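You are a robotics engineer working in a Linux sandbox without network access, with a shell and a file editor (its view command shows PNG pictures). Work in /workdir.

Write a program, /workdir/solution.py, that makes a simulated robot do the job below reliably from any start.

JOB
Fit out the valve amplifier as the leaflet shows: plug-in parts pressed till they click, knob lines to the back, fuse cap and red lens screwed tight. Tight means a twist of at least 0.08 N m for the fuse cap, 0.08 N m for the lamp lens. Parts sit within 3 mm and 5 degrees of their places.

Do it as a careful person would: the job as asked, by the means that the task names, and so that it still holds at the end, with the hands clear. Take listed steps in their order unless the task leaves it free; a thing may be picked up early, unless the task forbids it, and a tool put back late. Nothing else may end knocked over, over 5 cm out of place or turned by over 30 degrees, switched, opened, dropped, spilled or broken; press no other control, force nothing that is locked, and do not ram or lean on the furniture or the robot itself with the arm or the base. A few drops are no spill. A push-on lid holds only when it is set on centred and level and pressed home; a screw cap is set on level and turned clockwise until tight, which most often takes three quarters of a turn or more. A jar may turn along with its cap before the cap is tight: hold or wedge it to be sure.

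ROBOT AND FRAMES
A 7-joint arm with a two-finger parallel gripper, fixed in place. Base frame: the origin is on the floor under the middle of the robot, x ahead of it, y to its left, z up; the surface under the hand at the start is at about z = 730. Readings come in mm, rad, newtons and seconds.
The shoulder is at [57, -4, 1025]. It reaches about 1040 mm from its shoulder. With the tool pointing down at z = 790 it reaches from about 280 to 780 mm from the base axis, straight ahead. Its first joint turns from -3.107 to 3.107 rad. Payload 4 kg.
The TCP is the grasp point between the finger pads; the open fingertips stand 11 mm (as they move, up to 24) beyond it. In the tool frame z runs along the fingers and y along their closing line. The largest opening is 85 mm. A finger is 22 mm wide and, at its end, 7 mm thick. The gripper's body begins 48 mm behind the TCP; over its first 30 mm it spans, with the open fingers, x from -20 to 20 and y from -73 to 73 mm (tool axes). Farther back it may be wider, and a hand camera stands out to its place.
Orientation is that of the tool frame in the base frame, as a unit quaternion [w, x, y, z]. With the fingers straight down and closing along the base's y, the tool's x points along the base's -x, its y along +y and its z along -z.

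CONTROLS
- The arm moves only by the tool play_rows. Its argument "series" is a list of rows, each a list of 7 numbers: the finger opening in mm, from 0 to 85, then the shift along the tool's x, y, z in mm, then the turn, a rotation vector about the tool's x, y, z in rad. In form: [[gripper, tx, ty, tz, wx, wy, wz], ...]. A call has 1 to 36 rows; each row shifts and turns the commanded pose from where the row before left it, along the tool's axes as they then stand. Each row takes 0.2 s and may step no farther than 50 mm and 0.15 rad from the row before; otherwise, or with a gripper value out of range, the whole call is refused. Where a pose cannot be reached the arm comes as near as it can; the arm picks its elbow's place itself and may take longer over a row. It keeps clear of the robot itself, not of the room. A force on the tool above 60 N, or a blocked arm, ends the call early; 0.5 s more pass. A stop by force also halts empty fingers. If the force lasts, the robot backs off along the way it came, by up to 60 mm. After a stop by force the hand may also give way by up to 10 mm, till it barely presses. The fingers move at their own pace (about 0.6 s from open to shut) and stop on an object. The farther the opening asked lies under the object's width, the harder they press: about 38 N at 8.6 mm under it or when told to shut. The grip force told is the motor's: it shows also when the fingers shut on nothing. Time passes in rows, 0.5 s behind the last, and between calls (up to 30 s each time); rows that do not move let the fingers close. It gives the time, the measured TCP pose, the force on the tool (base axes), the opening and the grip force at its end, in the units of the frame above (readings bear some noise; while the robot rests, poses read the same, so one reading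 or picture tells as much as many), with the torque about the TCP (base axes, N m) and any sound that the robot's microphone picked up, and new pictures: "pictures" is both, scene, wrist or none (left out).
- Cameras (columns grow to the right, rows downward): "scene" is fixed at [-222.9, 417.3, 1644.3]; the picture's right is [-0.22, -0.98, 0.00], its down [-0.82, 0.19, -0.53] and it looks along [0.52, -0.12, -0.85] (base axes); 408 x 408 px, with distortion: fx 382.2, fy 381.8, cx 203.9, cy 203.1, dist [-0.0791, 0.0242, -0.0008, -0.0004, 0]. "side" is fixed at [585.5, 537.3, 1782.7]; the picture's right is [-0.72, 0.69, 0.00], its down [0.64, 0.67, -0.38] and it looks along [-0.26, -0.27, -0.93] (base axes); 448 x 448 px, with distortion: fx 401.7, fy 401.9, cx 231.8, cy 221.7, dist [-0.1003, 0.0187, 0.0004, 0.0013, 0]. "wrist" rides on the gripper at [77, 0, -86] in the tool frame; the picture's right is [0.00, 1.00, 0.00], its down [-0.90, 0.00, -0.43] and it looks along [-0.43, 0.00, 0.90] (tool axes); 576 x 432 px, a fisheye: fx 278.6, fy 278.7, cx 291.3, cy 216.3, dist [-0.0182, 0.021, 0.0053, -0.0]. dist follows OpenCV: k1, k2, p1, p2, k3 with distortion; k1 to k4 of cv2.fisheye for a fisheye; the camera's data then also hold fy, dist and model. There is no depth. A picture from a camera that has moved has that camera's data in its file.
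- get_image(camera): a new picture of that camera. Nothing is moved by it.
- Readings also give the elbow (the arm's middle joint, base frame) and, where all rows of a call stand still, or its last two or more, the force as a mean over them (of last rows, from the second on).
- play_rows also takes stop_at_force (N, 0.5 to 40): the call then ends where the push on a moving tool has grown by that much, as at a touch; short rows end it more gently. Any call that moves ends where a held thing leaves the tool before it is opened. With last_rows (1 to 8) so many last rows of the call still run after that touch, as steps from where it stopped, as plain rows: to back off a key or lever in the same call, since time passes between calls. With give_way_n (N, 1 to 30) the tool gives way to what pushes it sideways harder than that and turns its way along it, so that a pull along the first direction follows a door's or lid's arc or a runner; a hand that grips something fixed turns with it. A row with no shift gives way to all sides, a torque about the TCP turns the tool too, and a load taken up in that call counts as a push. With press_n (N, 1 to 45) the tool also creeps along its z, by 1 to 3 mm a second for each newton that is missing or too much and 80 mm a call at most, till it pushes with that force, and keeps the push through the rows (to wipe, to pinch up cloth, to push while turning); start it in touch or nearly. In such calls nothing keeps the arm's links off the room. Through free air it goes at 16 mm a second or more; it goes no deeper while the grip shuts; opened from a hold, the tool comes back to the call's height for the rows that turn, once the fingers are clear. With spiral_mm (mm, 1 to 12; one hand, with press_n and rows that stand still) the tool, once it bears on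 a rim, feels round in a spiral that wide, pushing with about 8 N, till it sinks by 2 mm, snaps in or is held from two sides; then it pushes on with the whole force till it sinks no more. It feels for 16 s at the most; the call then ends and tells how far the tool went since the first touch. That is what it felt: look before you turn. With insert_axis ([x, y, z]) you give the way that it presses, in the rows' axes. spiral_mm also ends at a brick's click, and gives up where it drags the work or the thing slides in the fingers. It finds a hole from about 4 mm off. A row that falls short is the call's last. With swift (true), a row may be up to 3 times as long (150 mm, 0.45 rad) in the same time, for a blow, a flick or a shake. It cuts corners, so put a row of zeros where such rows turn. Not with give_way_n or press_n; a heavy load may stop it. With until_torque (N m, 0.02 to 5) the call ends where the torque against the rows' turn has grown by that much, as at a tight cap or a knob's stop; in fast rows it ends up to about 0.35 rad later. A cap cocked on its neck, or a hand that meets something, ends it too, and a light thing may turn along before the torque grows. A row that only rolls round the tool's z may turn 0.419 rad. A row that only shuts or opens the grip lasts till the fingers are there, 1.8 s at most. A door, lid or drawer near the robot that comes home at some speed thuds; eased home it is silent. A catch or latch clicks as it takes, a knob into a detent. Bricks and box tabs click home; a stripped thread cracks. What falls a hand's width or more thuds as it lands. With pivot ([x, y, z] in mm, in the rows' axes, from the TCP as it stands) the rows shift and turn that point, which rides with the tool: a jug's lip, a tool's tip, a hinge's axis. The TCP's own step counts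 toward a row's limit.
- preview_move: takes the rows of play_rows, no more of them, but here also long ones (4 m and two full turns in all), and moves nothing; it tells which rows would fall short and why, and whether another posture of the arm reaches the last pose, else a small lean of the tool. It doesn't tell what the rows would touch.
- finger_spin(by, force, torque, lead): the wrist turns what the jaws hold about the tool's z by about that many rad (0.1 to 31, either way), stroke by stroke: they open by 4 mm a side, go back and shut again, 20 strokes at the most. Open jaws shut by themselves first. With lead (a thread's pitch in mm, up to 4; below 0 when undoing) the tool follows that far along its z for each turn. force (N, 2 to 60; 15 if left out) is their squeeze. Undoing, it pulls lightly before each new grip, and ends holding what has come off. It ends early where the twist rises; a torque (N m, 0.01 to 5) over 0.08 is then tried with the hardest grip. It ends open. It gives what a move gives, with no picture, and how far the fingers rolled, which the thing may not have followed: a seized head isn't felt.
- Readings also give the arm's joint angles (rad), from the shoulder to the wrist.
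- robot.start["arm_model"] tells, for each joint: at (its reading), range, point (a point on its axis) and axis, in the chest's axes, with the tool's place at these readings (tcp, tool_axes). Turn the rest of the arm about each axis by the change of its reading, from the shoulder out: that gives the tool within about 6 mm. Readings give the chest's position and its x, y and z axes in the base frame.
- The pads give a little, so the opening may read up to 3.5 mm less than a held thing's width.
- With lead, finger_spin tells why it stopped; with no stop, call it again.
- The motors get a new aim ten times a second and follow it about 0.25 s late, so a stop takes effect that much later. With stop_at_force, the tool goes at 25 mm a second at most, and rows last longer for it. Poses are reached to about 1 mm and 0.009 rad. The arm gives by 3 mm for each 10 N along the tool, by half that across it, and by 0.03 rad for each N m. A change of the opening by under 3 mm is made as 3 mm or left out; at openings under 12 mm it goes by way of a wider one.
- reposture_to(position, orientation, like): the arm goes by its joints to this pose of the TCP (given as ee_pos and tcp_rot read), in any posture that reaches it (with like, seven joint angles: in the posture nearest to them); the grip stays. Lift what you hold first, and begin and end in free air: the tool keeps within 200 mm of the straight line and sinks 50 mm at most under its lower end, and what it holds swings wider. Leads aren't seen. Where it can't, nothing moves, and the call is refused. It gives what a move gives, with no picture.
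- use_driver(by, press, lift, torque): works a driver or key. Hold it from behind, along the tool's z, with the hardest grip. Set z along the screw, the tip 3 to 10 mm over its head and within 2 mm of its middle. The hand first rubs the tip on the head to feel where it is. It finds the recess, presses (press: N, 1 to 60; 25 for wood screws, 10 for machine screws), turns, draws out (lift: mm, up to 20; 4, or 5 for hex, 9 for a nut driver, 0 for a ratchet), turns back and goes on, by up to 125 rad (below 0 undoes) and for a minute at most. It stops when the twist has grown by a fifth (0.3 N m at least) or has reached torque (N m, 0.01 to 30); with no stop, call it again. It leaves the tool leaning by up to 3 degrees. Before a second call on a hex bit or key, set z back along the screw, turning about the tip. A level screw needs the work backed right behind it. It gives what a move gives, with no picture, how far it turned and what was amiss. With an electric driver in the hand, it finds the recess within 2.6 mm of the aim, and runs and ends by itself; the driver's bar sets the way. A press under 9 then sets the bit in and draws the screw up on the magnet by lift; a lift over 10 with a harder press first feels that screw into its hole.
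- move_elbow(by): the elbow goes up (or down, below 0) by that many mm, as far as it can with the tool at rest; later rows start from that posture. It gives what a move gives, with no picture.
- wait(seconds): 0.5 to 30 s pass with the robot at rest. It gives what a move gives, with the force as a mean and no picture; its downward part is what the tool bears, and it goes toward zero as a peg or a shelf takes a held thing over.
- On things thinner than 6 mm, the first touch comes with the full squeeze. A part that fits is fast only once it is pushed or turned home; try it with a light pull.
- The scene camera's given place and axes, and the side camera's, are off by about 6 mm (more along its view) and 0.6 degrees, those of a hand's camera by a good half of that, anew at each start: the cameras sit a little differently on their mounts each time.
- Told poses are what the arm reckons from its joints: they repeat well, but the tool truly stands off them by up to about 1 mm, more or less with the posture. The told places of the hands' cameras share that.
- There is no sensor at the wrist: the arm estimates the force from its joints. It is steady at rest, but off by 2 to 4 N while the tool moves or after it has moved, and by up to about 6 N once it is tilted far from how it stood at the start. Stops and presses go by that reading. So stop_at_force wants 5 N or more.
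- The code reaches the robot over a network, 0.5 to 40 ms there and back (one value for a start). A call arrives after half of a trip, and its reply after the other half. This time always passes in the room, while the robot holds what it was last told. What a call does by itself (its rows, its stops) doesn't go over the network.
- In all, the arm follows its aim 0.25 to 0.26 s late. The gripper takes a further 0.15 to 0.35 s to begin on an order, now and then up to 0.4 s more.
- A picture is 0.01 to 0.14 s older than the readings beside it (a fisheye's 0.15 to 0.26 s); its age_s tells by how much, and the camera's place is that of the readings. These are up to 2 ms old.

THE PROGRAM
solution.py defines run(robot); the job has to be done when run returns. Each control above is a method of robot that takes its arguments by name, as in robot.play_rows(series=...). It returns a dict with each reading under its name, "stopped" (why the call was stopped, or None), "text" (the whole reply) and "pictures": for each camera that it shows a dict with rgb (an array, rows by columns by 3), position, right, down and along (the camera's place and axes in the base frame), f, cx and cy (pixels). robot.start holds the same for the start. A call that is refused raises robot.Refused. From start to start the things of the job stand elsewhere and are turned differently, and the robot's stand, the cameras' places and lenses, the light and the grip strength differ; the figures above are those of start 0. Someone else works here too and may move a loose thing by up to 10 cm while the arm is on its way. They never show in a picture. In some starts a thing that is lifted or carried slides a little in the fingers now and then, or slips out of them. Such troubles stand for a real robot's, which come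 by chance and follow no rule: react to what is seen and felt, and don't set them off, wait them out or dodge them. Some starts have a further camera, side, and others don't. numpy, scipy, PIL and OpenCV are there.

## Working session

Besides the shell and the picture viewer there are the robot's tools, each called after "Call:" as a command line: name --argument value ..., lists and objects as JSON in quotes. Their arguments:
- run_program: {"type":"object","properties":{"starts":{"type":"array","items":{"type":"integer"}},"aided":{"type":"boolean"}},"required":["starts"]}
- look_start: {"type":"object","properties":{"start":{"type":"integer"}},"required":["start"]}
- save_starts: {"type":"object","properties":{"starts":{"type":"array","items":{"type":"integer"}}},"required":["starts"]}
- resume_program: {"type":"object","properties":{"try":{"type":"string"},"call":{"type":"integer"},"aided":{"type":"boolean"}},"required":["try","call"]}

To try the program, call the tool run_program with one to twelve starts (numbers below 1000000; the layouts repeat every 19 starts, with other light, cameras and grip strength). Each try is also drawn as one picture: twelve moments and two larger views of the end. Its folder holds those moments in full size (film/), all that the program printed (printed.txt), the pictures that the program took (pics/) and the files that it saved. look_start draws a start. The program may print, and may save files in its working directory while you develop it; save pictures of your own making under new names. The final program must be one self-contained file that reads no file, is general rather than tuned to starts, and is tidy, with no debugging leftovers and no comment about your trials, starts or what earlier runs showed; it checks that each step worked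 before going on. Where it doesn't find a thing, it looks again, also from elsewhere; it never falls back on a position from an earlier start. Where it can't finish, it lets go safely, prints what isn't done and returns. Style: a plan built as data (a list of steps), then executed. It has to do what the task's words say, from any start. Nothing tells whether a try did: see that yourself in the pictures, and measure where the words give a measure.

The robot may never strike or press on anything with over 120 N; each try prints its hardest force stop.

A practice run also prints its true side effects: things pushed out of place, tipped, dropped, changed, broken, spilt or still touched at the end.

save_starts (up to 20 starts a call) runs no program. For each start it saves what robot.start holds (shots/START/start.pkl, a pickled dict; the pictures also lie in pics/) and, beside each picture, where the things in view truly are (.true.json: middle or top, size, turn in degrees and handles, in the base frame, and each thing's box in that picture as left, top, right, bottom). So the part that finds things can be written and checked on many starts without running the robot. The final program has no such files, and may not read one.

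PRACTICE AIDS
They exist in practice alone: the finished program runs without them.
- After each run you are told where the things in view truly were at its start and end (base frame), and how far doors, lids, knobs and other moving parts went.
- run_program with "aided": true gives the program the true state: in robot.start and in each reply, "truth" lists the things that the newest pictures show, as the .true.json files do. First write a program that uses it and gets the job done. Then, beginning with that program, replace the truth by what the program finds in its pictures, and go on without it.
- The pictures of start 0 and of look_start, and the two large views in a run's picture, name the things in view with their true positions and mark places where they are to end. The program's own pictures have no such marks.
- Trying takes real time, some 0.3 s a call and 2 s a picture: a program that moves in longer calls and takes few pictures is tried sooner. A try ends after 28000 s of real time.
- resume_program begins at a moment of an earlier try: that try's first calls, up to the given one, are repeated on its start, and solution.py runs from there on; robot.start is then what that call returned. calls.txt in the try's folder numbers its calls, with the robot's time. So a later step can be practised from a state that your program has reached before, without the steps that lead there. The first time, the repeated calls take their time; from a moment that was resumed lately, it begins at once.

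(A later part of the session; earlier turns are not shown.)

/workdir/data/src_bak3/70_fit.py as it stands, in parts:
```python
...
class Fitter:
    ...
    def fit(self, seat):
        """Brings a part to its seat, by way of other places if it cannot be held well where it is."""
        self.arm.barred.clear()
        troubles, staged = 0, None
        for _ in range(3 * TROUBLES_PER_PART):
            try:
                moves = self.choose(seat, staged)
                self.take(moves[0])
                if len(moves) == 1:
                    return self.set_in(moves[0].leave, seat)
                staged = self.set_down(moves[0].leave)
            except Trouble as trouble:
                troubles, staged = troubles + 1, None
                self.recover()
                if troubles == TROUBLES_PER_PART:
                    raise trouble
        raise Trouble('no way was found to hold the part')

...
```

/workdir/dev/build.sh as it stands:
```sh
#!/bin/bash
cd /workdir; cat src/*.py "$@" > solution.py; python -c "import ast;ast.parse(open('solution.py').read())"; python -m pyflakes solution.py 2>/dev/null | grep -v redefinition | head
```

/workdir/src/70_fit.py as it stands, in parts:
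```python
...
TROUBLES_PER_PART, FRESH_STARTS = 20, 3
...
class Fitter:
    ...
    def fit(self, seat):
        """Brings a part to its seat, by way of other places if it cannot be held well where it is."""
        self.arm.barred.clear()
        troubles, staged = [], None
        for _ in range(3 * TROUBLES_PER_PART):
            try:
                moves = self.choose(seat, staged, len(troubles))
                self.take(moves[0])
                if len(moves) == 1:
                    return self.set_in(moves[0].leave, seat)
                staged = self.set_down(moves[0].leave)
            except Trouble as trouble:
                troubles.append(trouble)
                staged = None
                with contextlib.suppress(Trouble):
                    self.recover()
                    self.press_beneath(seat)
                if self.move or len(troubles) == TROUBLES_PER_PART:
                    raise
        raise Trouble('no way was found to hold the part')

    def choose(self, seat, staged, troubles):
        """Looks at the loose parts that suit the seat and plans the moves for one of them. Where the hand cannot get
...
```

View /workdir/v/ver040.png

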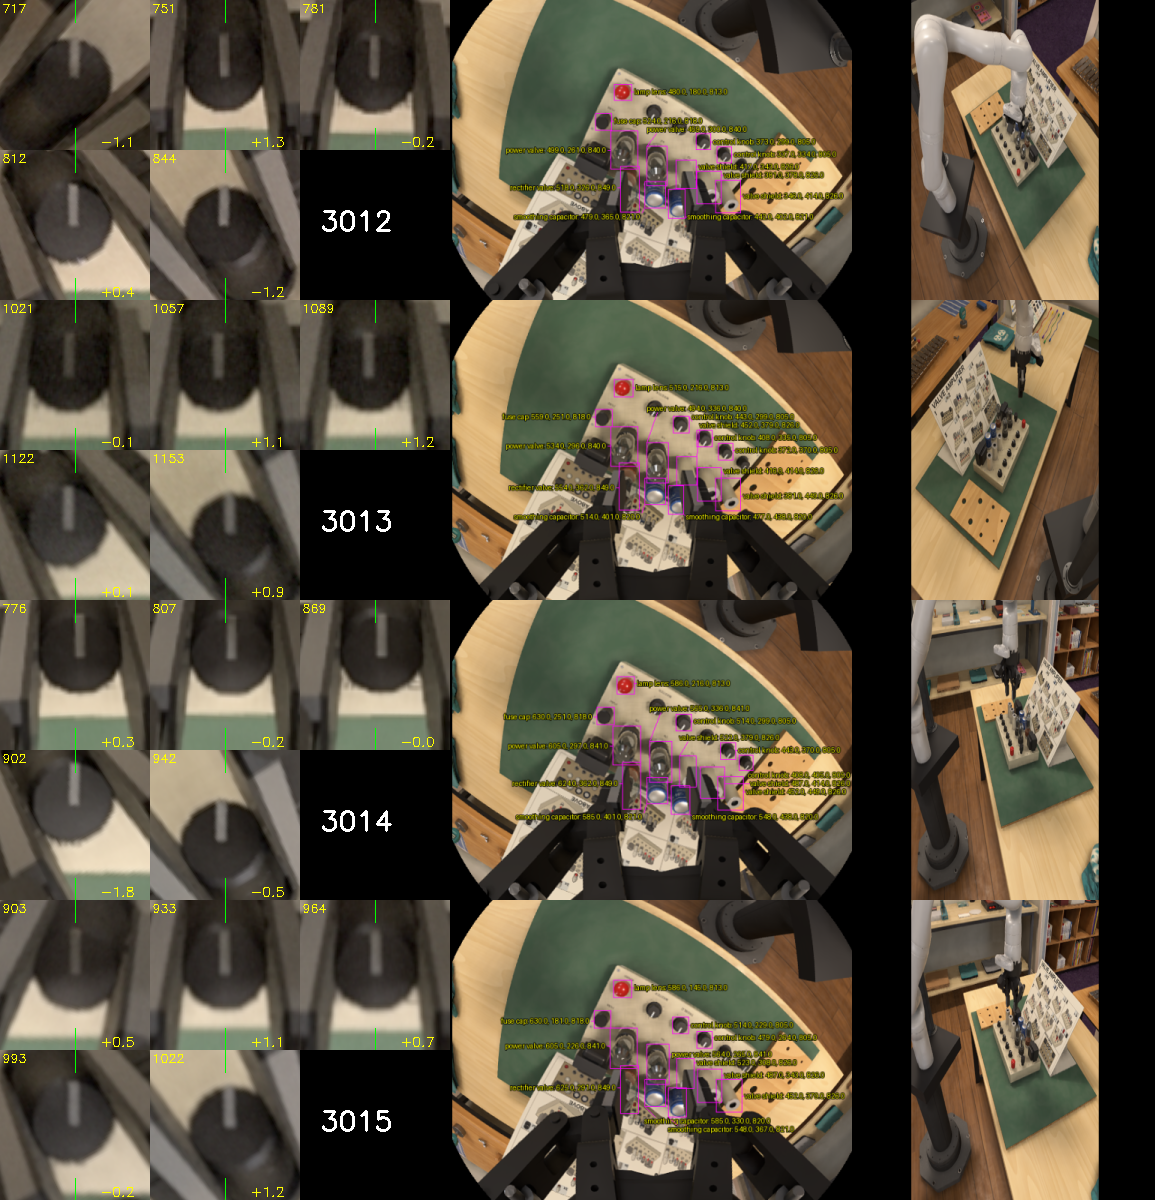

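Call:
run_program --starts '[3016,3017,3018]'

```text
start 3016: the program ran to its end; ended at 1923 s after 887 calls; force stops 0; side effects: none; picture: runs/041_start3016/film.png
truly, at the start (base frame, mm): small valve middle [423.0, 562.0, 752.0], turned -157.0 degrees; valve shield middle [691.0, 128.0, 756.0], turned -83.0 degrees; small valve middle [419.0, 149.0, 752.0], turned -168.0 degrees; valve shield middle [739.0, 81.0, 774.0], turned -45.0 degrees; small valve middle [446.0, 182.0, 752.0], turned -130.0 degrees; valve shield middle [635.0, -84.0, 756.0], turned 168.0 degrees; power valve middle [301.0, 513.0, 790.0], turned -45.0 degrees; power valve middle [265.0, 625.0, 746.0], turned 125.0 degrees; rectifier valve middle [382.0, 535.0, 799.0], turned -45.0 degrees; smoothing capacitor middle [729.0, 187.0, 760.0], turned -80.0 degrees; smoothing capacitor middle [1026.0, 90.0, 748.0], turned -2.0 degrees; pilot lamp middle [165.0, 456.0, 742.0], turned -2.0 degrees; fuse cap middle [732.0, -4.0, 753.0], turned -45.0 degrees; lamp lens middle [703.0, -81.0, 754.0], turned 105.0 degrees; control knob middle [605.0, 28.0, 751.0], turned -20.0 degrees; control knob middle [645.0, -11.0, 751.0], turned -85.0 degrees
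truly, at the end (base frame, mm): small valve middle [523.0, 308.0, 823.0], turned -133.0 degrees; valve shield middle [452.0, 378.0, 826.0], turned 157.0 degrees; small valve middle [452.0, 379.0, 823.0], turned 133.0 degrees; valve shield middle [523.0, 308.0, 826.0], turned -90.0 degrees; small valve middle [488.0, 343.0, 823.0], turned -109.0 degrees; valve shield middle [487.0, 343.0, 826.0], turned -127.0 degrees; power valve middle [605.0, 226.0, 840.0], turned -134.0 degrees; power valve middle [565.0, 265.0, 841.0], turned 80.0 degrees; rectifier valve middle [625.0, 291.0, 849.0], turned -90.0 degrees; smoothing capacitor middle [585.0, 330.0, 820.0], turned -80.0 degrees; smoothing capacitor middle [548.0, 367.0, 820.0], turned -128.0 degrees; fuse cap middle [630.0, 180.0, 818.0], turned -25.0 degrees; lamp lens middle [586.0, 145.0, 813.0], turned -127.0 degrees; control knob middle [408.0, 334.0, 805.0], turned -44.0 degrees; control knob middle [444.0, 299.0, 805.0], turned -46.0 degrees; control knob middle [514.0, 228.0, 805.0], turned -45.0 degrees

start 3017: the program ran to its end; ended at 1914 s after 851 calls; force stops 0; side effects: none; picture: runs/041_start3017/film.png
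truly, at the start (base frame, mm): fuse middle [68.0, 486.0, 758.0], turned -45.0 degrees; small valve middle [164.0, 371.0, 752.0], turned -64.0 degrees; valve shield middle [662.0, 262.0, 756.0], turned -160.0 degrees; small valve middle [293.0, 254.0, 752.0], turned 26.0 degrees; valve shield middle [556.0, 185.0, 756.0], turned -164.0 degrees; small valve middle [4.0, 534.0, 740.0], turned 134.0 degrees; valve shield middle [629.0, 100.0, 756.0], turned -140.0 degrees; power valve middle [117.0, 756.0, 746.0], turned -55.0 degrees; power valve middle [260.0, 678.0, 758.0], turned -170.0 degrees; rectifier valve middle [240.0, 605.0, 799.0], turned -45.0 degrees; smoothing capacitor middle [620.0, 231.0, 769.0], turned -45.0 degrees; smoothing capacitor middle [886.0, 165.0, 748.0], turned -1.0 degrees; pilot lamp middle [242.0, 265.0, 748.0], turned 148.0 degrees; fuse cap middle [590.0, 67.0, 753.0], turned -45.0 degrees; lamp lens middle [585.0, -45.0, 741.0], turned -10.0 degrees; control knob middle [464.0, 99.0, 751.0], turned -20.0 degrees
truly, at the end (base frame, mm): small valve middle [310.0, 449.0, 823.0], turned -137.0 degrees; valve shield middle [310.0, 449.0, 826.0], turned 159.0 degrees; small valve middle [346.0, 414.0, 823.0], turned -90.0 degrees; valve shield middle [381.0, 378.0, 826.0], turned 108.0 degrees; small valve middle [381.0, 378.0, 823.0], turned -129.0 degrees; valve shield middle [346.0, 414.0, 826.0], turned -143.0 degrees; power valve middle [463.0, 296.0, 841.0], turned -74.0 degrees; power valve middle [423.0, 336.0, 840.0], turned -121.0 degrees; rectifier valve middle [483.0, 362.0, 849.0], turned -45.0 degrees; smoothing capacitor middle [443.0, 401.0, 820.0], turned 45.0 degrees; smoothing capacitor middle [406.0, 438.0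, 821.0], turned -19.0 degrees; pilot lamp middle [445.0, 216.0, 808.0], turned -19.0 degrees; fuse cap middle [488.0, 251.0, 818.0], turned -29.0 degrees; lamp lens middle [445.0, 216.0, 813.0], turned 86.0 degrees; control knob middle [302.0, 370.0, 805.0], turned -45.0 degrees; control knob middle [266.0, 405.0, 805.0], turned -47.0 degrees

start 3018: the program ran to its end; ended at 1892 s after 843 calls; force stops 0; side effects: none; picture: runs/041_start3018/film.png
truly, at the start (base frame, mm): fuse middle [104.0, 450.0, 758.0], turned -45.0 degrees; small valve middle [241.0, 268.0, 753.0], turned 11.0 degrees; valve shield middle [594.0, 156.0, 774.0], turned -45.0 degrees; small valve middle [320.0, 601.0, 752.0], turned 24.0 degrees; valve shield middle [672.0, 149.0, 756.0], turned -145.0 degrees; small valve middle [107.0, 365.0, 752.0], turned 80.0 degrees; valve shield middle [657.0, -157.0, 744.0], turned -45.0 degrees; power valve middle [75.0, 685.0, 746.0], turned 133.0 degrees; power valve middle [254.0, 488.0, 790.0], turned -45.0 degrees; rectifier valve middle [290.0, 657.0, 762.0], turned 54.0 degrees; smoothing capacitor middle [698.0, 199.0, 760.0], turned -112.0 degrees; smoothing capacitor middle [896.0, 64.0, 748.0], turned -39.0 degrees; pilot lamp middle [336.0, 159.0, 748.0], turned -94.0 degrees; fuse cap middle [713.0, 23.0, 741.0], turned 48.0 degrees; lamp lens middle [578.0, -15.0, 757.0], turned -45.0 degrees; control knob middle [499.0, 64.0, 751.0], turned -20.0 degrees
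truly, at the end (base frame, mm): small valve middle [382.0, 379.0, 823.0], turned -121.0 degrees; valve shield middle [417.0, 343.0, 826.0], turned 29.0 degrees; small valve middle [346.0, 414.0, 823.0], turned 100.0 degrees; valve shield middle [346.0, 414.0, 826.0], turned 155.0 degrees; small valve middle [417.0, 343.0, 823.0], turned -156.0 degrees; valve shield middle [381.0, 379.0, 826.0], turned 136.0 degrees; power valve middle [458.0, 300.0, 841.0], turned 77.0 degrees; power valve middle [499.0, 261.0, 840.0], turned 106.0 degrees; rectifier valve middle [518.0, 327.0, 849.0], turned -29.0 degrees; smoothing capacitor middle [479.0, 366.0, 821.0], turned -96.0 degrees; smoothing capacitor middle [442.0, 403.0, 820.0], turned 5.0 degrees; fuse cap middle [524.0, 216.0, 818.0], turned 134.0 degrees; lamp lens middle [480.0, 181.0, 813.0], turned -44.0 degrees; control knob middle [337.0, 335.0, 805.0], turned -45.0 degrees; control knob middle [302.0, 370.0, 805.0], turned -44.0 degrees; control knob middle [408.0, 264.0, 805.0], turned -45.0 degrees
```

```bash
cd /workdir && export OMP_NUM_THREADS=1; for s in 3016 3017 3018; do echo "== $s: $(cat runs/041_start$s/printed.txt)"; done; python dev/verify.py v/ver041.png 041_start3016:586:145:-45 041_start3017:445:216:-45 041_start3018:480:181:-45; head -5 runs/040_start3013/calls.txt; awk '{print $4}' runs/040_start3013/calls.txt | sort | uniq -c; grep -n -i "trial\|earlier run\|starts\b\|debug\|TODO\|practice" solution.py
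```

```text
== 3016: 
== 3017: 
== 3018: 
1 0.0 s get_image
2 8.9 s reposture_to
3 9.0 s get_image
4 16.8 s reposture_to
5 16.8 s get_image
     32 finger_spin
    182 get_image
    433 play_rows
    437 reposture_to
733:    trials = []
740:        trials.append((top, span[x] + 600, span[y] + 600, yaw * 400))
741:    values = np.array(max(trials)[1:])
1904:TROUBLES_PER_PART, FRESH_STARTS = 20, 3
1920:        self.fresh_starts = collections.Counter()  # how often a part was taken out of each seat to do better
2125:        self.fresh_starts[seat] += 1
2126:        return self.fresh_starts[seat] <= FRESH_STARTS
```

View /workdir/v/ver041.png

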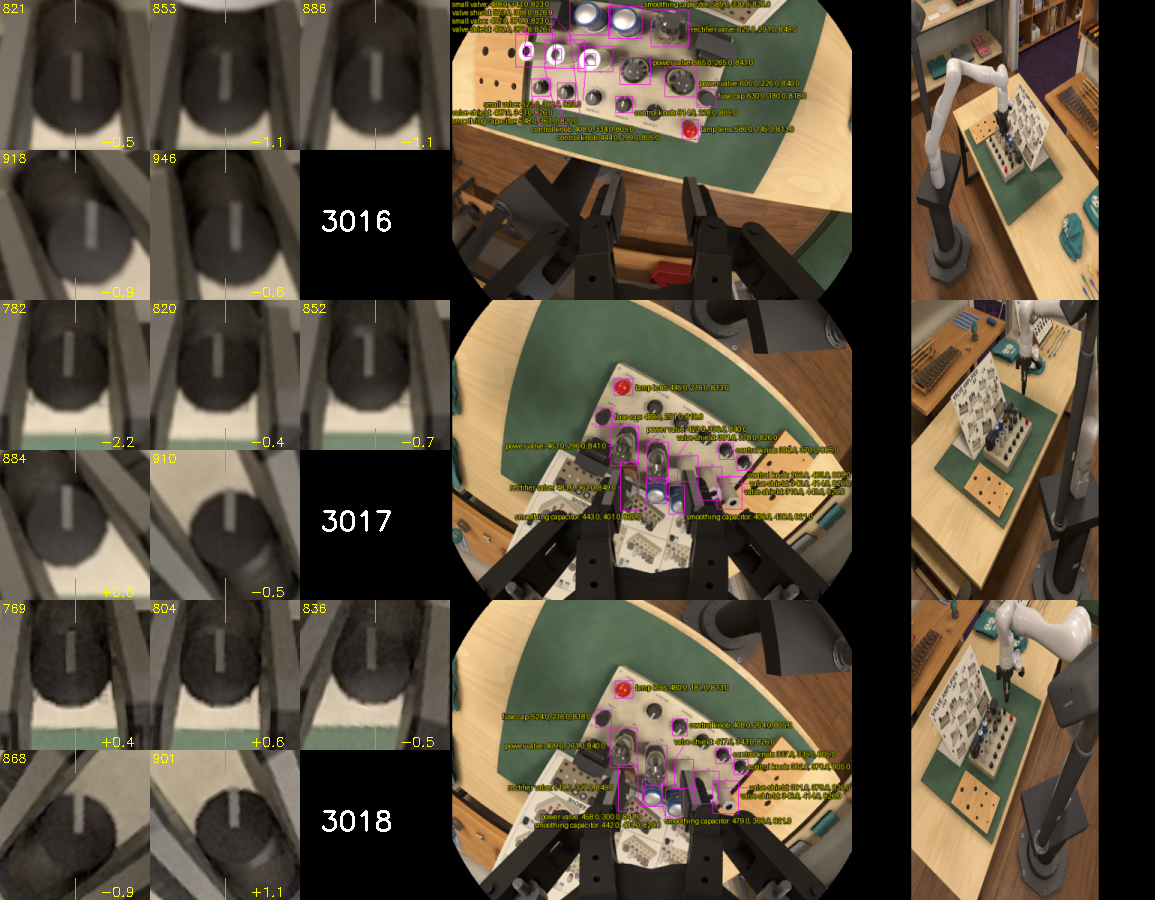

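View /workdir/runs/040_start3013/film.png

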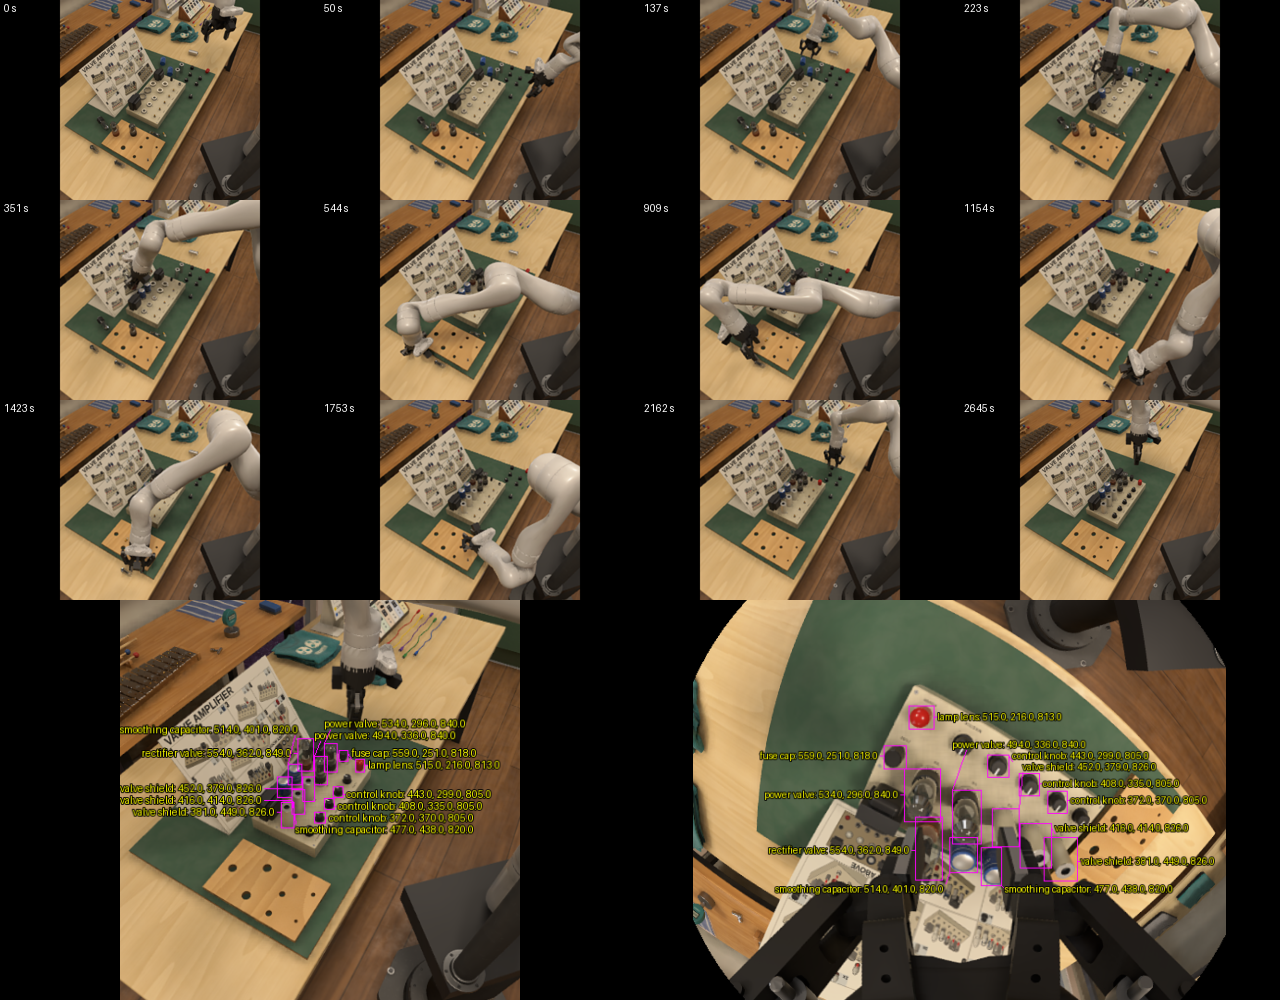

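```bash
cd /workdir && export OMP_NUM_THREADS=1 && cp solution.py data/solution_19of19.py && python - <<'E'
import glob
f='src/70_fit.py'; s=open(f).read()
s=s.replace("""                troubles.append(trouble)
                staged = None
""","""                print(f'Trouble with {seat.name}: {trouble}.')
                troubles, staged = troubles + 1, None
""").replace("troubles, staged = [], None","troubles, staged = 0, None").replace("self.choose(seat, staged, len(troubles))","self.choose(seat, staged, troubles)").replace("len(troubles) == TROUBLES_PER_PART","troubles == TROUBLES_PER_PART")
open(f,'w').write(s)
for f in glob.glob('src/*.py'):
    s=open(f).read()
    if 'trials' in s: open(f,'w').write(s.replace('trials','guesses'))
E
dev/build.sh; python dev/lint.py; diff data/solution_19of19.py solution.py; grep -o "Trouble(f\?['\"].*" solution.py | sort -u | cut -c1-110
```

```text
unused ['run']
long 0 lines 2284
733c733
<     trials = []
---
>     guesses = []
740,741c740,741
<         trials.append((top, span[x] + 600, span[y] + 600, yaw * 400))
<     values = np.array(max(trials)[1:])
---
>         guesses.append((top, span[x] + 600, span[y] + 600, yaw * 400))
>     values = np.array(max(guesses)[1:])
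1934c1934
<         troubles, staged = [], None
---
>         troubles, staged = 0, None
1937c1937
<                 moves = self.choose(seat, staged, len(troubles))
---
>                 moves = self.choose(seat, staged, troubles)
1943,1944c1943,1944
<                 troubles.append(trouble)
<                 staged = None
---
>                 print(f'Trouble with {seat.name}: {trouble}.')
>                 troubles, staged = troubles + 1, None
1948c1948
<                 if self.move or len(troubles) == TROUBLES_PER_PART:
---
>                 if self.move or troubles == TROUBLES_PER_PART:
Trouble("the knob's line does not show")
Trouble('no such part was seen')
Trouble('no way was found to hold the part')
Trouble('that place cannot be looked at')
Trouble('that place is not free')
Trouble('that place is out of reach')
Trouble('the amplifier was not found')
Trouble('the chassis is not where the mat suggests')
Trouble('the fingers did not get hold of the part')
Trouble('the hand cannot get at the part')
Trouble('the knob has turned too far in the fingers')
Trouble('the part does not click')
Trouble('the part does not go in')
Trouble('the part does not sit properly')
Trouble('the part has slipped')
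Trouble('the part is no longer where it was')
Trouble('the part seems to have been moved')
Trouble('the shield catches on its valve')
Trouble('the views of the chassis do not agree')
Trouble('there is no free way')
Trouble(f'lifting failed: {arm.reading["stopped"]}')
Trouble(f'the arm stopped on its way: {self.reading["stopped"]}')
```

Call:
run_program --starts '[3032,3033,3034,3035]'

```text
start 3032: the program ran to its end; ended at 2134 s after 977 calls; force stops 0; side effects: none; picture: runs/042_start3032/film.png
truly, at the start (base frame, mm): small valve middle [160.0, 611.0, 740.0], turned 137.0 degrees; valve shield middle [629.0, 191.0, 774.0], turned -45.0 degrees; small valve middle [266.0, 423.0, 753.0], turned -42.0 degrees; valve shield middle [668.0, 152.0, 774.0], turned -45.0 degrees; small valve middle [262.0, 718.0, 740.0], turned 126.0 degrees; valve shield middle [837.0, 2.0, 744.0], turned -40.0 degrees; power valve middle [387.0, 662.0, 758.0], turned -155.0 degrees; power valve middle [290.0, 523.0, 790.0], turned -45.0 degrees; rectifier valve middle [311.0, 605.0, 799.0], turned -45.0 degrees; smoothing capacitor middle [673.0, 224.0, 759.0], turned 84.0 degrees; smoothing capacitor middle [781.0, 241.0, 759.0], turned 85.0 degrees; pilot lamp middle [252.0, 378.0, 748.0], turned -164.0 degrees; fuse cap middle [677.0, 74.0, 753.0], turned 92.0 degrees; lamp lens middle [621.0, -8.0, 753.0], turned 136.0 degrees; control knob middle [535.0, 99.0, 751.0], turned -20.0 degrees; control knob middle [574.0, 60.0, 751.0], turned -85.0 degrees
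truly, at the end (base frame, mm): small valve middle [452.0, 379.0, 823.0], turned 150.0 degrees; valve shield middle [416.0, 414.0, 826.0], turned -50.0 degrees; small valve middle [381.0, 449.0, 823.0], turned 135.0 degrees; valve shield middle [452.0, 379.0, 826.0], turned -104.0 degrees; small valve middle [416.0, 414.0, 823.0], turned 122.0 degrees; valve shield middle [381.0, 449.0, 826.0], turned -69.0 degrees; power valve middle [494.0, 336.0, 841.0], turned -73.0 degrees; power valve middle [534.0, 297.0, 840.0], turned 84.0 degrees; rectifier valve middle [553.0, 362.0, 849.0], turned 14.0 degrees; smoothing capacitor middle [514.0, 401.0, 820.0], turned 41.0 degrees; smoothing capacitor middle [477.0, 438.0, 821.0], turned 99.0 degrees; pilot lamp middle [515.0, 216.0, 808.0], turned -32.0 degrees; fuse cap middle [559.0, 251.0, 818.0], turned 109.0 degrees; lamp lens middle [515.0, 216.0, 813.0], turned 4.0 degrees; control knob middle [373.0, 370.0, 805.0], turned -44.0 degrees; control knob middle [337.0, 405.0, 805.0], turned -45.0 degrees
Trouble with valve shield 2: the part seems to have been moved.
Trouble with pilot lamp: the fingers did not get hold of the part.

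start 3033: the program ran to its end; ended at 1898 s after 835 calls; force stops 0; side effects: none; picture: runs/042_start3033/film.png
truly, at the start (base frame, mm): small valve middle [192.0, 603.0, 741.0], turned 9.0 degrees; valve shield middle [700.0, 191.0, 774.0], turned -45.0 degrees; small valve middle [481.0, 656.0, 753.0], turned 32.0 degrees; valve shield middle [756.0, 161.0, 756.0], turned -95.0 degrees; small valve middle [308.0, 355.0, 752.0], turned 67.0 degrees; valve shield middle [798.0, -58.0, 744.0], turned -71.0 degrees; power valve middle [261.0, 700.0, 746.0], turned -51.0 degrees; power valve middle [360.0, 523.0, 790.0], turned -45.0 degrees; rectifier valve middle [408.0, 677.0, 762.0], turned -7.0 degrees; smoothing capacitor middle [730.0, 274.0, 760.0], turned 141.0 degrees; smoothing capacitor middle [906.0, 198.0, 760.0], turned 142.0 degrees; pilot lamp middle [150.0, 481.0, 748.0], turned -126.0 degrees; fuse cap middle [732.0, 67.0, 753.0], turned -45.0 degrees; lamp lens middle [690.0, -2.0, 754.0], turned 50.0 degrees; control knob middle [605.0, 99.0, 751.0], turned -20.0 degrees; control knob middle [645.0, 60.0, 751.0], turned -85.0 degrees
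truly, at the end (base frame, mm): small valve middle [522.0, 378.0, 823.0], turned 121.0 degrees; valve shield middle [523.0, 378.0, 826.0], turned -90.0 degrees; small valve middle [487.0, 414.0, 823.0], turned -163.0 degrees; valve shield middle [452.0, 449.0, 826.0], turned 157.0 degrees; small valve middle [451.0, 450.0, 823.0], turned 134.0 degrees; valve shield middle [487.0, 414.0, 826.0], turned -99.0 degrees; power valve middle [565.0, 336.0, 841.0], turned 3.0 degrees; power valve middle [605.0, 297.0, 841.0], turned 91.0 degrees; rectifier valve middle [625.0, 362.0, 849.0], turned -149.0 degrees; smoothing capacitor middle [585.0, 401.0, 820.0], turned -109.0 degrees; smoothing capacitor middle [548.0, 438.0, 821.0], turned -29.0 degrees; pilot lamp middle [586.0, 216.0, 808.0], turned -27.0 degrees; fuse cap middle [630.0, 251.0, 818.0], turned -27.0 degrees; lamp lens middle [586.0, 216.0, 813.0], turned -90.0 degrees; control knob middle [514.0, 299.0, 805.0], turned -46.0 degrees; control knob middle [479.0, 335.0, 805.0], turned -44.0 degrees
Trouble with valve shield 3: the part seems to have been moved.

start 3034: the program ran to its end; ended at 1916 s after 833 calls; force stops 0; side effects: none; picture: runs/042_start3034/film.png
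truly, at the start (base frame, mm): small valve middle [218.0, 353.0, 752.0], turned -124.0 degrees; valve shield middle [731.0, 136.0, 756.0], turned 170.0 degrees; small valve middle [457.0, 206.0, 752.0], turned 41.0 degrees; valve shield middle [563.0, 68.0, 756.0], turned -123.0 degrees; small valve middle [168.0, 405.0, 752.0], turned 39.0 degrees; valve shield middle [732.0, -89.0, 751.0], turned -111.0 degrees; power valve middle [300.0, 513.0, 790.0], turned -45.0 degrees; power valve middle [256.0, 698.0, 746.0], turned 115.0 degrees; rectifier valve middle [418.0, 584.0, 762.0], turned 70.0 degrees; smoothing capacitor middle [766.0, 178.0, 760.0], turned -163.0 degrees; smoothing capacitor middle [874.0, 165.0, 760.0], turned 64.0 degrees; pilot lamp middle [361.0, 260.0, 748.0], turned -149.0 degrees; fuse cap middle [732.0, -3.0, 753.0], turned -45.0 degrees; lamp lens middle [682.0, -80.0, 753.0], turned 20.0 degrees; control knob middle [605.0, 29.0, 751.0], turned -20.0 degrees; control knob middle [645.0, -11.0, 751.0], turned -85.0 degrees
truly, at the end (base frame, mm): small valve middle [452.0, 378.0, 823.0], turned -160.0 degrees; valve shield middle [487.0, 343.0, 826.0], turned -128.0 degrees; small valve middle [487.0, 343.0, 823.0], turned -59.0 degrees; valve shield middle [452.0, 379.0, 826.0], turned 164.0 degrees; small valve middle [522.0, 307.0, 823.0], turned -151.0 degrees; valve shield middle [523.0, 308.0, 826.0], turned -45.0 degrees; power valve middle [605.0, 226.0, 840.0], turned -134.0 degrees; power valve middle [564.0, 265.0, 841.0], turned -159.0 degrees; rectifier valve middle [624.0, 291.0, 849.0], turned -139.0 degrees; smoothing capacitor middle [585.0, 331.0, 821.0], turned -109.0 degrees; smoothing capacitor middle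 [548.0, 367.0, 820.0], turned -89.0 degrees; fuse cap middle [630.0, 181.0, 818.0], turned -28.0 degrees; lamp lens middle [586.0, 145.0, 813.0], turned 9.0 degrees; control knob middle [514.0, 229.0, 805.0], turned -45.0 degrees; control knob middle [479.0, 264.0, 805.0], turned -45.0 degrees; control knob middle [443.0, 299.0, 805.0], turned -46.0 degrees

start 3035: the program ran to its end; ended at 1880 s after 861 calls; force stops 0; side effects: none; picture: runs/042_start3035/film.png
truly, at the start (base frame, mm): fuse middle [210.0, 415.0, 758.0], turned -45.0 degrees; small valve middle [423.0, 562.0, 752.0], turned -157.0 degrees; valve shield middle [691.0, 128.0, 756.0], turned -83.0 degrees; small valve middle [419.0, 149.0, 752.0], turned -168.0 degrees; valve shield middle [739.0, 81.0, 774.0], turned -45.0 degrees; small valve middle [446.0, 182.0, 752.0], turned -130.0 degrees; valve shield middle [635.0, -84.0, 756.0], turned 168.0 degrees; power valve middle [301.0, 513.0, 790.0], turned -45.0 degrees; power valve middle [265.0, 625.0, 746.0], turned 125.0 degrees; rectifier valve middle [382.0, 535.0, 799.0], turned -45.0 degrees; smoothing capacitor middle [729.0, 187.0, 760.0], turned -80.0 degrees; smoothing capacitor middle [1026.0, 90.0, 748.0], turned -2.0 degrees; pilot lamp middle [165.0, 456.0, 742.0], turned -2.0 degrees; fuse cap middle [732.0, -4.0, 753.0], turned -45.0 degrees; lamp lens middle [703.0, -81.0, 754.0], turned 105.0 degrees; control knob middle [605.0, 28.0, 751.0], turned -20.0 degrees
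truly, at the end (base frame, mm): small valve middle [523.0, 307.0, 823.0], turned -137.0 degrees; valve shield middle [452.0, 378.0, 826.0], turned 155.0 degrees; small valve middle [452.0, 378.0, 823.0], turned 134.0 degrees; valve shield middle [523.0, 308.0, 826.0], turned -90.0 degrees; small valve middle [487.0, 343.0, 823.0], turned -110.0 degrees; valve shield middle [487.0, 343.0, 826.0], turned -127.0 degrees; power valve middle [605.0, 225.0, 841.0], turned 105.0 degrees; power valve middle [565.0, 265.0, 841.0], turned 80.0 degrees; rectifier valve middle [624.0, 291.0, 849.0], turned -90.0 degrees; smoothing capacitor middle [585.0, 330.0, 821.0], turned -6.0 degrees; smoothing capacitor middle [548.0, 367.0, 821.0], turned -139.0 degrees; fuse cap middle [630.0, 180.0, 818.0], turned -28.0 degrees; lamp lens middle [586.0, 145.0, 813.0], turned -24.0 degrees; control knob middle [514.0, 228.0, 805.0], turned -46.0 degrees; control knob middle [479.0, 264.0, 805.0], turned -45.0 degrees; control knob middle [443.0, 299.0, 805.0], turned -44.0 degrees
```

```bash
cd /workdir && export OMP_NUM_THREADS=1; python dev/verify.py v/ver042.png 042_start3032:515:216:-45 042_start3033:586:216:-45 042_start3034:586:145:-45 042_start3035:586:145:-45
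```

```text
(no output)
```

View /workdir/v/ver042.png

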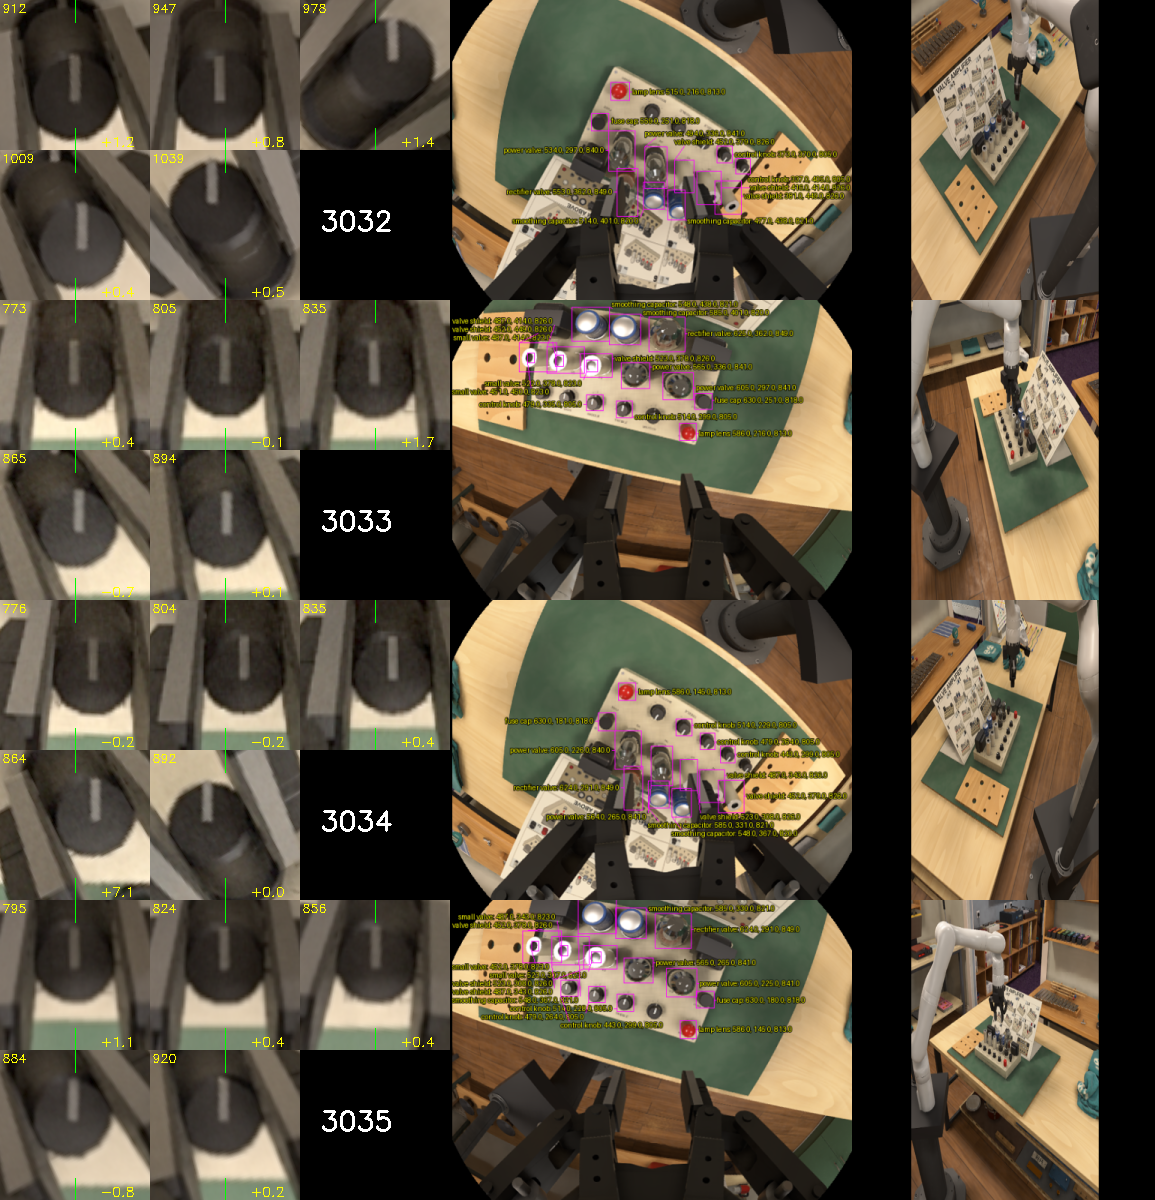

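Call:
run_program --starts '[3036,3037,3038,3039]'

```text
start 3036: the program ran to its end; ended at 1991 s after 877 calls; force stops 0; side effects: none; picture: runs/043_start3036/film.png
truly, at the start (base frame, mm): fuse middle [69.0, 486.0, 758.0], turned -45.0 degrees; small valve middle [164.0, 371.0, 752.0], turned -64.0 degrees; valve shield middle [662.0, 262.0, 756.0], turned -160.0 degrees; small valve middle [293.0, 254.0, 752.0], turned 26.0 degrees; valve shield middle [556.0, 184.0, 756.0], turned -164.0 degrees; small valve middle [4.0, 534.0, 740.0], turned 134.0 degrees; valve shield middle [629.0, 100.0, 756.0], turned -140.0 degrees; power valve middle [118.0, 756.0, 746.0], turned -55.0 degrees; power valve middle [260.0, 678.0, 758.0], turned -170.0 degrees; rectifier valve middle [240.0, 605.0, 799.0], turned -45.0 degrees; smoothing capacitor middle [620.0, 231.0, 769.0], turned -45.0 degrees; smoothing capacitor middle [886.0, 165.0, 748.0], turned -1.0 degrees; pilot lamp middle [242.0, 265.0, 748.0], turned 148.0 degrees; fuse cap middle [590.0, 67.0, 753.0], turned -45.0 degrees; lamp lens middle [585.0, -46.0, 741.0], turned -10.0 degrees; control knob middle [464.0, 99.0, 751.0], turned -20.0 degrees
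truly, at the end (base frame, mm): small valve middle [310.0, 449.0, 823.0], turned -136.0 degrees; valve shield middle [310.0, 449.0, 826.0], turned 156.0 degrees; small valve middle [346.0, 413.0, 823.0], turned -90.0 degrees; valve shield middle [346.0, 414.0, 826.0], turned -164.0 degrees; small valve middle [381.0, 378.0, 823.0], turned -122.0 degrees; valve shield middle [381.0, 378.0, 826.0], turned -143.0 degrees; power valve middle [463.0, 295.0, 841.0], turned -72.0 degrees; power valve middle [423.0, 335.0, 841.0], turned -121.0 degrees; rectifier valve middle [483.0, 361.0, 849.0], turned -46.0 degrees; smoothing capacitor middle [443.0, 401.0, 820.0], turned 44.0 degrees; smoothing capacitor middle [407.0, 438.0, 820.0], turned -62.0 degrees; fuse cap middle [489.0, 251.0, 818.0], turned -27.0 degrees; lamp lens middle [445.0, 216.0, 813.0], turned 81.0 degrees; control knob middle [302.0, 370.0, 805.0], turned -44.0 degrees; control knob middle [408.0, 264.0, 805.0], turned -46.0 degrees; control knob middle [267.0, 405.0, 805.0], turned -45.0 degrees
Trouble with fuse: the part is no longer where it was.
Trouble with fuse cap: the part is no longer where it was.

start 3037: the program ran to its end; ended at 1984 s after 901 calls; force stops 0; side effects: none; picture: runs/043_start3037/film.png
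truly, at the start (base frame, mm): small valve middle [241.0, 268.0, 753.0], turned 11.0 degrees; valve shield middle [594.0, 156.0, 774.0], turned -45.0 degrees; small valve middle [320.0, 601.0, 752.0], turned 24.0 degrees; valve shield middle [672.0, 149.0, 756.0], turned -145.0 degrees; small valve middle [107.0, 365.0, 752.0], turned 80.0 degrees; valve shield middle [657.0, -157.0, 744.0], turned -45.0 degrees; power valve middle [75.0, 685.0, 746.0], turned 133.0 degrees; power valve middle [254.0, 488.0, 790.0], turned -45.0 degrees; rectifier valve middle [290.0, 657.0, 762.0], turned 54.0 degrees; smoothing capacitor middle [698.0, 199.0, 760.0], turned -112.0 degrees; smoothing capacitor middle [896.0, 64.0, 748.0], turned -39.0 degrees; pilot lamp middle [336.0, 159.0, 748.0], turned -94.0 degrees; fuse cap middle [713.0, 23.0, 741.0], turned 48.0 degrees; lamp lens middle [578.0, -15.0, 757.0], turned -45.0 degrees; control knob middle [499.0, 64.0, 751.0], turned -20.0 degrees; control knob middle [539.0, 24.0, 751.0], turned -85.0 degrees
truly, at the end (base frame, mm): small valve middle [381.0, 378.0, 823.0], turned -119.0 degrees; valve shield middle [416.0, 343.0, 826.0], turned 31.0 degrees; small valve middle [346.0, 414.0, 823.0], turned 98.0 degrees; valve shield middle [346.0, 414.0, 826.0], turned 157.0 degrees; small valve middle [416.0, 343.0, 823.0], turned -160.0 degrees; valve shield middle [381.0, 378.0, 826.0], turned 138.0 degrees; power valve middle [458.0, 301.0, 841.0], turned 76.0 degrees; power valve middle [498.0, 261.0, 840.0], turned 105.0 degrees; rectifier valve middle [518.0, 326.0, 849.0], turned -30.0 degrees; smoothing capacitor middle [479.0, 366.0, 820.0], turned 43.0 degrees; smoothing capacitor middle [442.0, 403.0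, 820.0], turned 46.0 degrees; fuse cap middle [524.0, 216.0, 818.0], turned 21.0 degrees; lamp lens middle [480.0, 181.0, 813.0], turned 76.0 degrees; control knob middle [337.0, 335.0, 805.0], turned -44.0 degrees; control knob middle [302.0, 370.0, 805.0], turned -46.0 degrees; control knob middle [443.0, 229.0, 805.0], turned -46.0 degrees
Trouble with capacitor 2: the part is no longer where it was.
Trouble with valve shield 3: the part seems to have been moved.
Trouble with fuse cap: the part does not go in.

start 3038: the program ran to its end; ended at 1882 s after 856 calls; force stops 0; side effects: none; picture: runs/043_start3038/film.png
truly, at the start (base frame, mm): fuse middle [210.0, 415.0, 758.0], turned -45.0 degrees; small valve middle [335.0, 217.0, 752.0], turned 132.0 degrees; valve shield middle [747.0, 228.0, 756.0], turned -167.0 degrees; small valve middle [206.0, 591.0, 741.0], turned 121.0 degrees; valve shield middle [473.0, 124.0, 756.0], turned -103.0 degrees; small valve middle [360.0, 461.0, 770.0], turned -103.0 degrees; valve shield middle [760.0, 37.0, 756.0], turned 156.0 degrees; power valve middle [300.0, 513.0, 790.0], turned -45.0 degrees; power valve middle [312.0, 690.0, 746.0], turned -68.0 degrees; rectifier valve middle [415.0, 610.0, 764.0], turned 56.0 degrees; smoothing capacitor middle [725.0, 176.0, 760.0], turned -135.0 degrees; smoothing capacitor middle [840.0, 70.0, 759.0], turned 65.0 degrees; pilot lamp middle [199.0, 315.0, 736.0], turned 63.0 degrees; fuse cap middle [732.0, -3.0, 753.0], turned -45.0 degrees; lamp lens middle [684.0, -51.0, 757.0], turned -45.0 degrees; control knob middle [605.0, 29.0, 751.0], turned -20.0 degrees
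truly, at the end (base frame, mm): small valve middle [487.0, 343.0, 823.0], turned -118.0 degrees; valve shield middle [523.0, 308.0, 826.0], turned 37.0 degrees; small valve middle [452.0, 378.0, 823.0], turned 149.0 degrees; valve shield middle [452.0, 379.0, 826.0], turned 157.0 degrees; small valve middle [523.0, 307.0, 823.0], turned 135.0 degrees; valve shield middle [487.0, 343.0, 826.0], turned -135.0 degrees; power valve middle [605.0, 226.0, 840.0], turned 106.0 degrees; power valve middle [565.0, 266.0, 841.0], turned -65.0 degrees; rectifier valve middle [624.0, 291.0, 849.0], turned -106.0 degrees; smoothing capacitor middle [585.0, 331.0, 821.0], turned -100.0 degrees; smoothing capacitor middle [548.0, 367.0, 821.0], turned -51.0 degrees; pilot lamp middle [586.0, 145.0, 808.0], turned 132.0 degrees; fuse cap middle [630.0, 181.0, 818.0], turned -28.0 degrees; lamp lens middle [586.0, 145.0, 813.0], turned 78.0 degrees; control knob middle [443.0, 299.0, 805.0], turned -47.0 degrees; control knob middle [408.0, 335.0, 805.0], turned -44.0 degrees
Trouble with valve shield 1: the part seems to have been moved.
Trouble with valve shield 3: the part is no longer where it was.

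start 3039: the program ran to its end; ended at 2140 s after 996 calls; force stops 0; side effects: none; picture: runs/043_start3039/film.png
truly, at the start (base frame, mm): fuse middle [68.0, 486.0, 758.0], turned -45.0 degrees; small valve middle [332.0, 653.0, 752.0], turned -158.0 degrees; valve shield middle [559.0, 191.0, 774.0], turned -45.0 degrees; small valve middle [216.0, 360.0, 752.0], turned 112.0 degrees; valve shield middle [597.0, 152.0, 774.0], turned -45.0 degrees; small valve middle [228.0, 700.0, 754.0], turned -22.0 degrees; valve shield middle [473.0, 15.0, 756.0], turned -162.0 degrees; power valve middle [82.0, 670.0, 746.0], turned -30.0 degrees; power valve middle [159.0, 584.0, 790.0], turned -70.0 degrees; rectifier valve middle [240.0, 605.0, 799.0], turned -45.0 degrees; smoothing capacitor middle [601.0, 228.0, 760.0], turned 66.0 degrees; smoothing capacitor middle [767.0, 204.0, 759.0], turned -135.0 degrees; pilot lamp middle [281.0, 290.0, 748.0], turned -146.0 degrees; fuse cap middle [632.0, 60.0, 753.0], turned -50.0 degrees; lamp lens middle [543.0, 20.0, 757.0], turned -45.0 degrees; control knob middle [464.0, 99.0, 751.0], turned -20.0 degrees
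truly, at the end (base frame, mm): small valve middle [404.0, 400.0, 811.0], turned 142.0 degrees; valve shield middle [559.0, 191.0, 774.0], turned -45.0 degrees; small valve middle [309.0, 450.0, 823.0], turned 137.0 degrees; valve shield middle [597.0, 152.0, 774.0], turned -45.0 degrees; small valve middle [345.0, 413.0, 823.0], turned -89.0 degrees; valve shield middle [473.0, 15.0, 756.0], turned -162.0 degrees; power valve middle [423.0, 335.0, 841.0], turned 117.0 degrees; power valve middle [463.0, 297.0, 840.0], turned -175.0 degrees; rectifier valve middle [483.0, 362.0, 849.0], turned -45.0 degrees; smoothing capacitor middle [443.0, 401.0, 821.0], turned -102.0 degrees; smoothing capacitor middle [407.0, 438.0, 821.0], turned -102.0 degrees; pilot lamp middle [281.0, 290.0, 748.0], turned -146.0 degrees; fuse cap middle [632.0, 60.0, 753.0], turned -50.0 degrees; lamp lens middle [543.0, 20.0, 757.0], turned -45.0 degrees; control knob middle [464.0, 99.0, 751.0], turned -20.0 degrees; control knob middle [518.0, 51.0, 751.0], turned -142.0 degrees
Trouble with small valve 3: the part has slipped.
Trouble with small valve 3: the part is no longer where it was.
Trouble with small valve 3: no such part was seen.
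Trouble with small valve 3: no such part was seen.
Trouble with small valve 3: the part is no longer where it was.
Trouble with small valve 3: no such part was seen.
Trouble with small valve 3: no such part was seen.
Trouble with small valve 3: no such part was seen.
Trouble with small valve 3: no such part was seen.
Trouble with small valve 3: the part is no longer where it was.
Trouble with small valve 3: no such part was seen.
Trouble with small valve 3: no such part was seen.
Trouble with small valve 3: no such part was seen.
Trouble with small valve 3: the part is no longer where it was.
Trouble with small valve 3: the part is no longer where it was.
Trouble with small valve 3: no such part was seen.
Trouble with small valve 3: the part is no longer where it was.
Trouble with small valve 3: the part is no longer where it was.
Trouble with small valve 3: the part is no longer where it was.
Trouble with small valve 3: the part is no longer where it was.
Stopped at fitting small valve 3: the part is no longer where it was. Not done: fitting small valve 3, fitting valve shield 1, fitting valve shield 2, fitting valve shield 3, fitting pilot lamp, fitting fuse, fitting lamp lens, fitting fuse cap, fitting control knob 1, fitting control knob 2, fitting control knob 3, fitting control knob 4, fitting control knob 5.
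```

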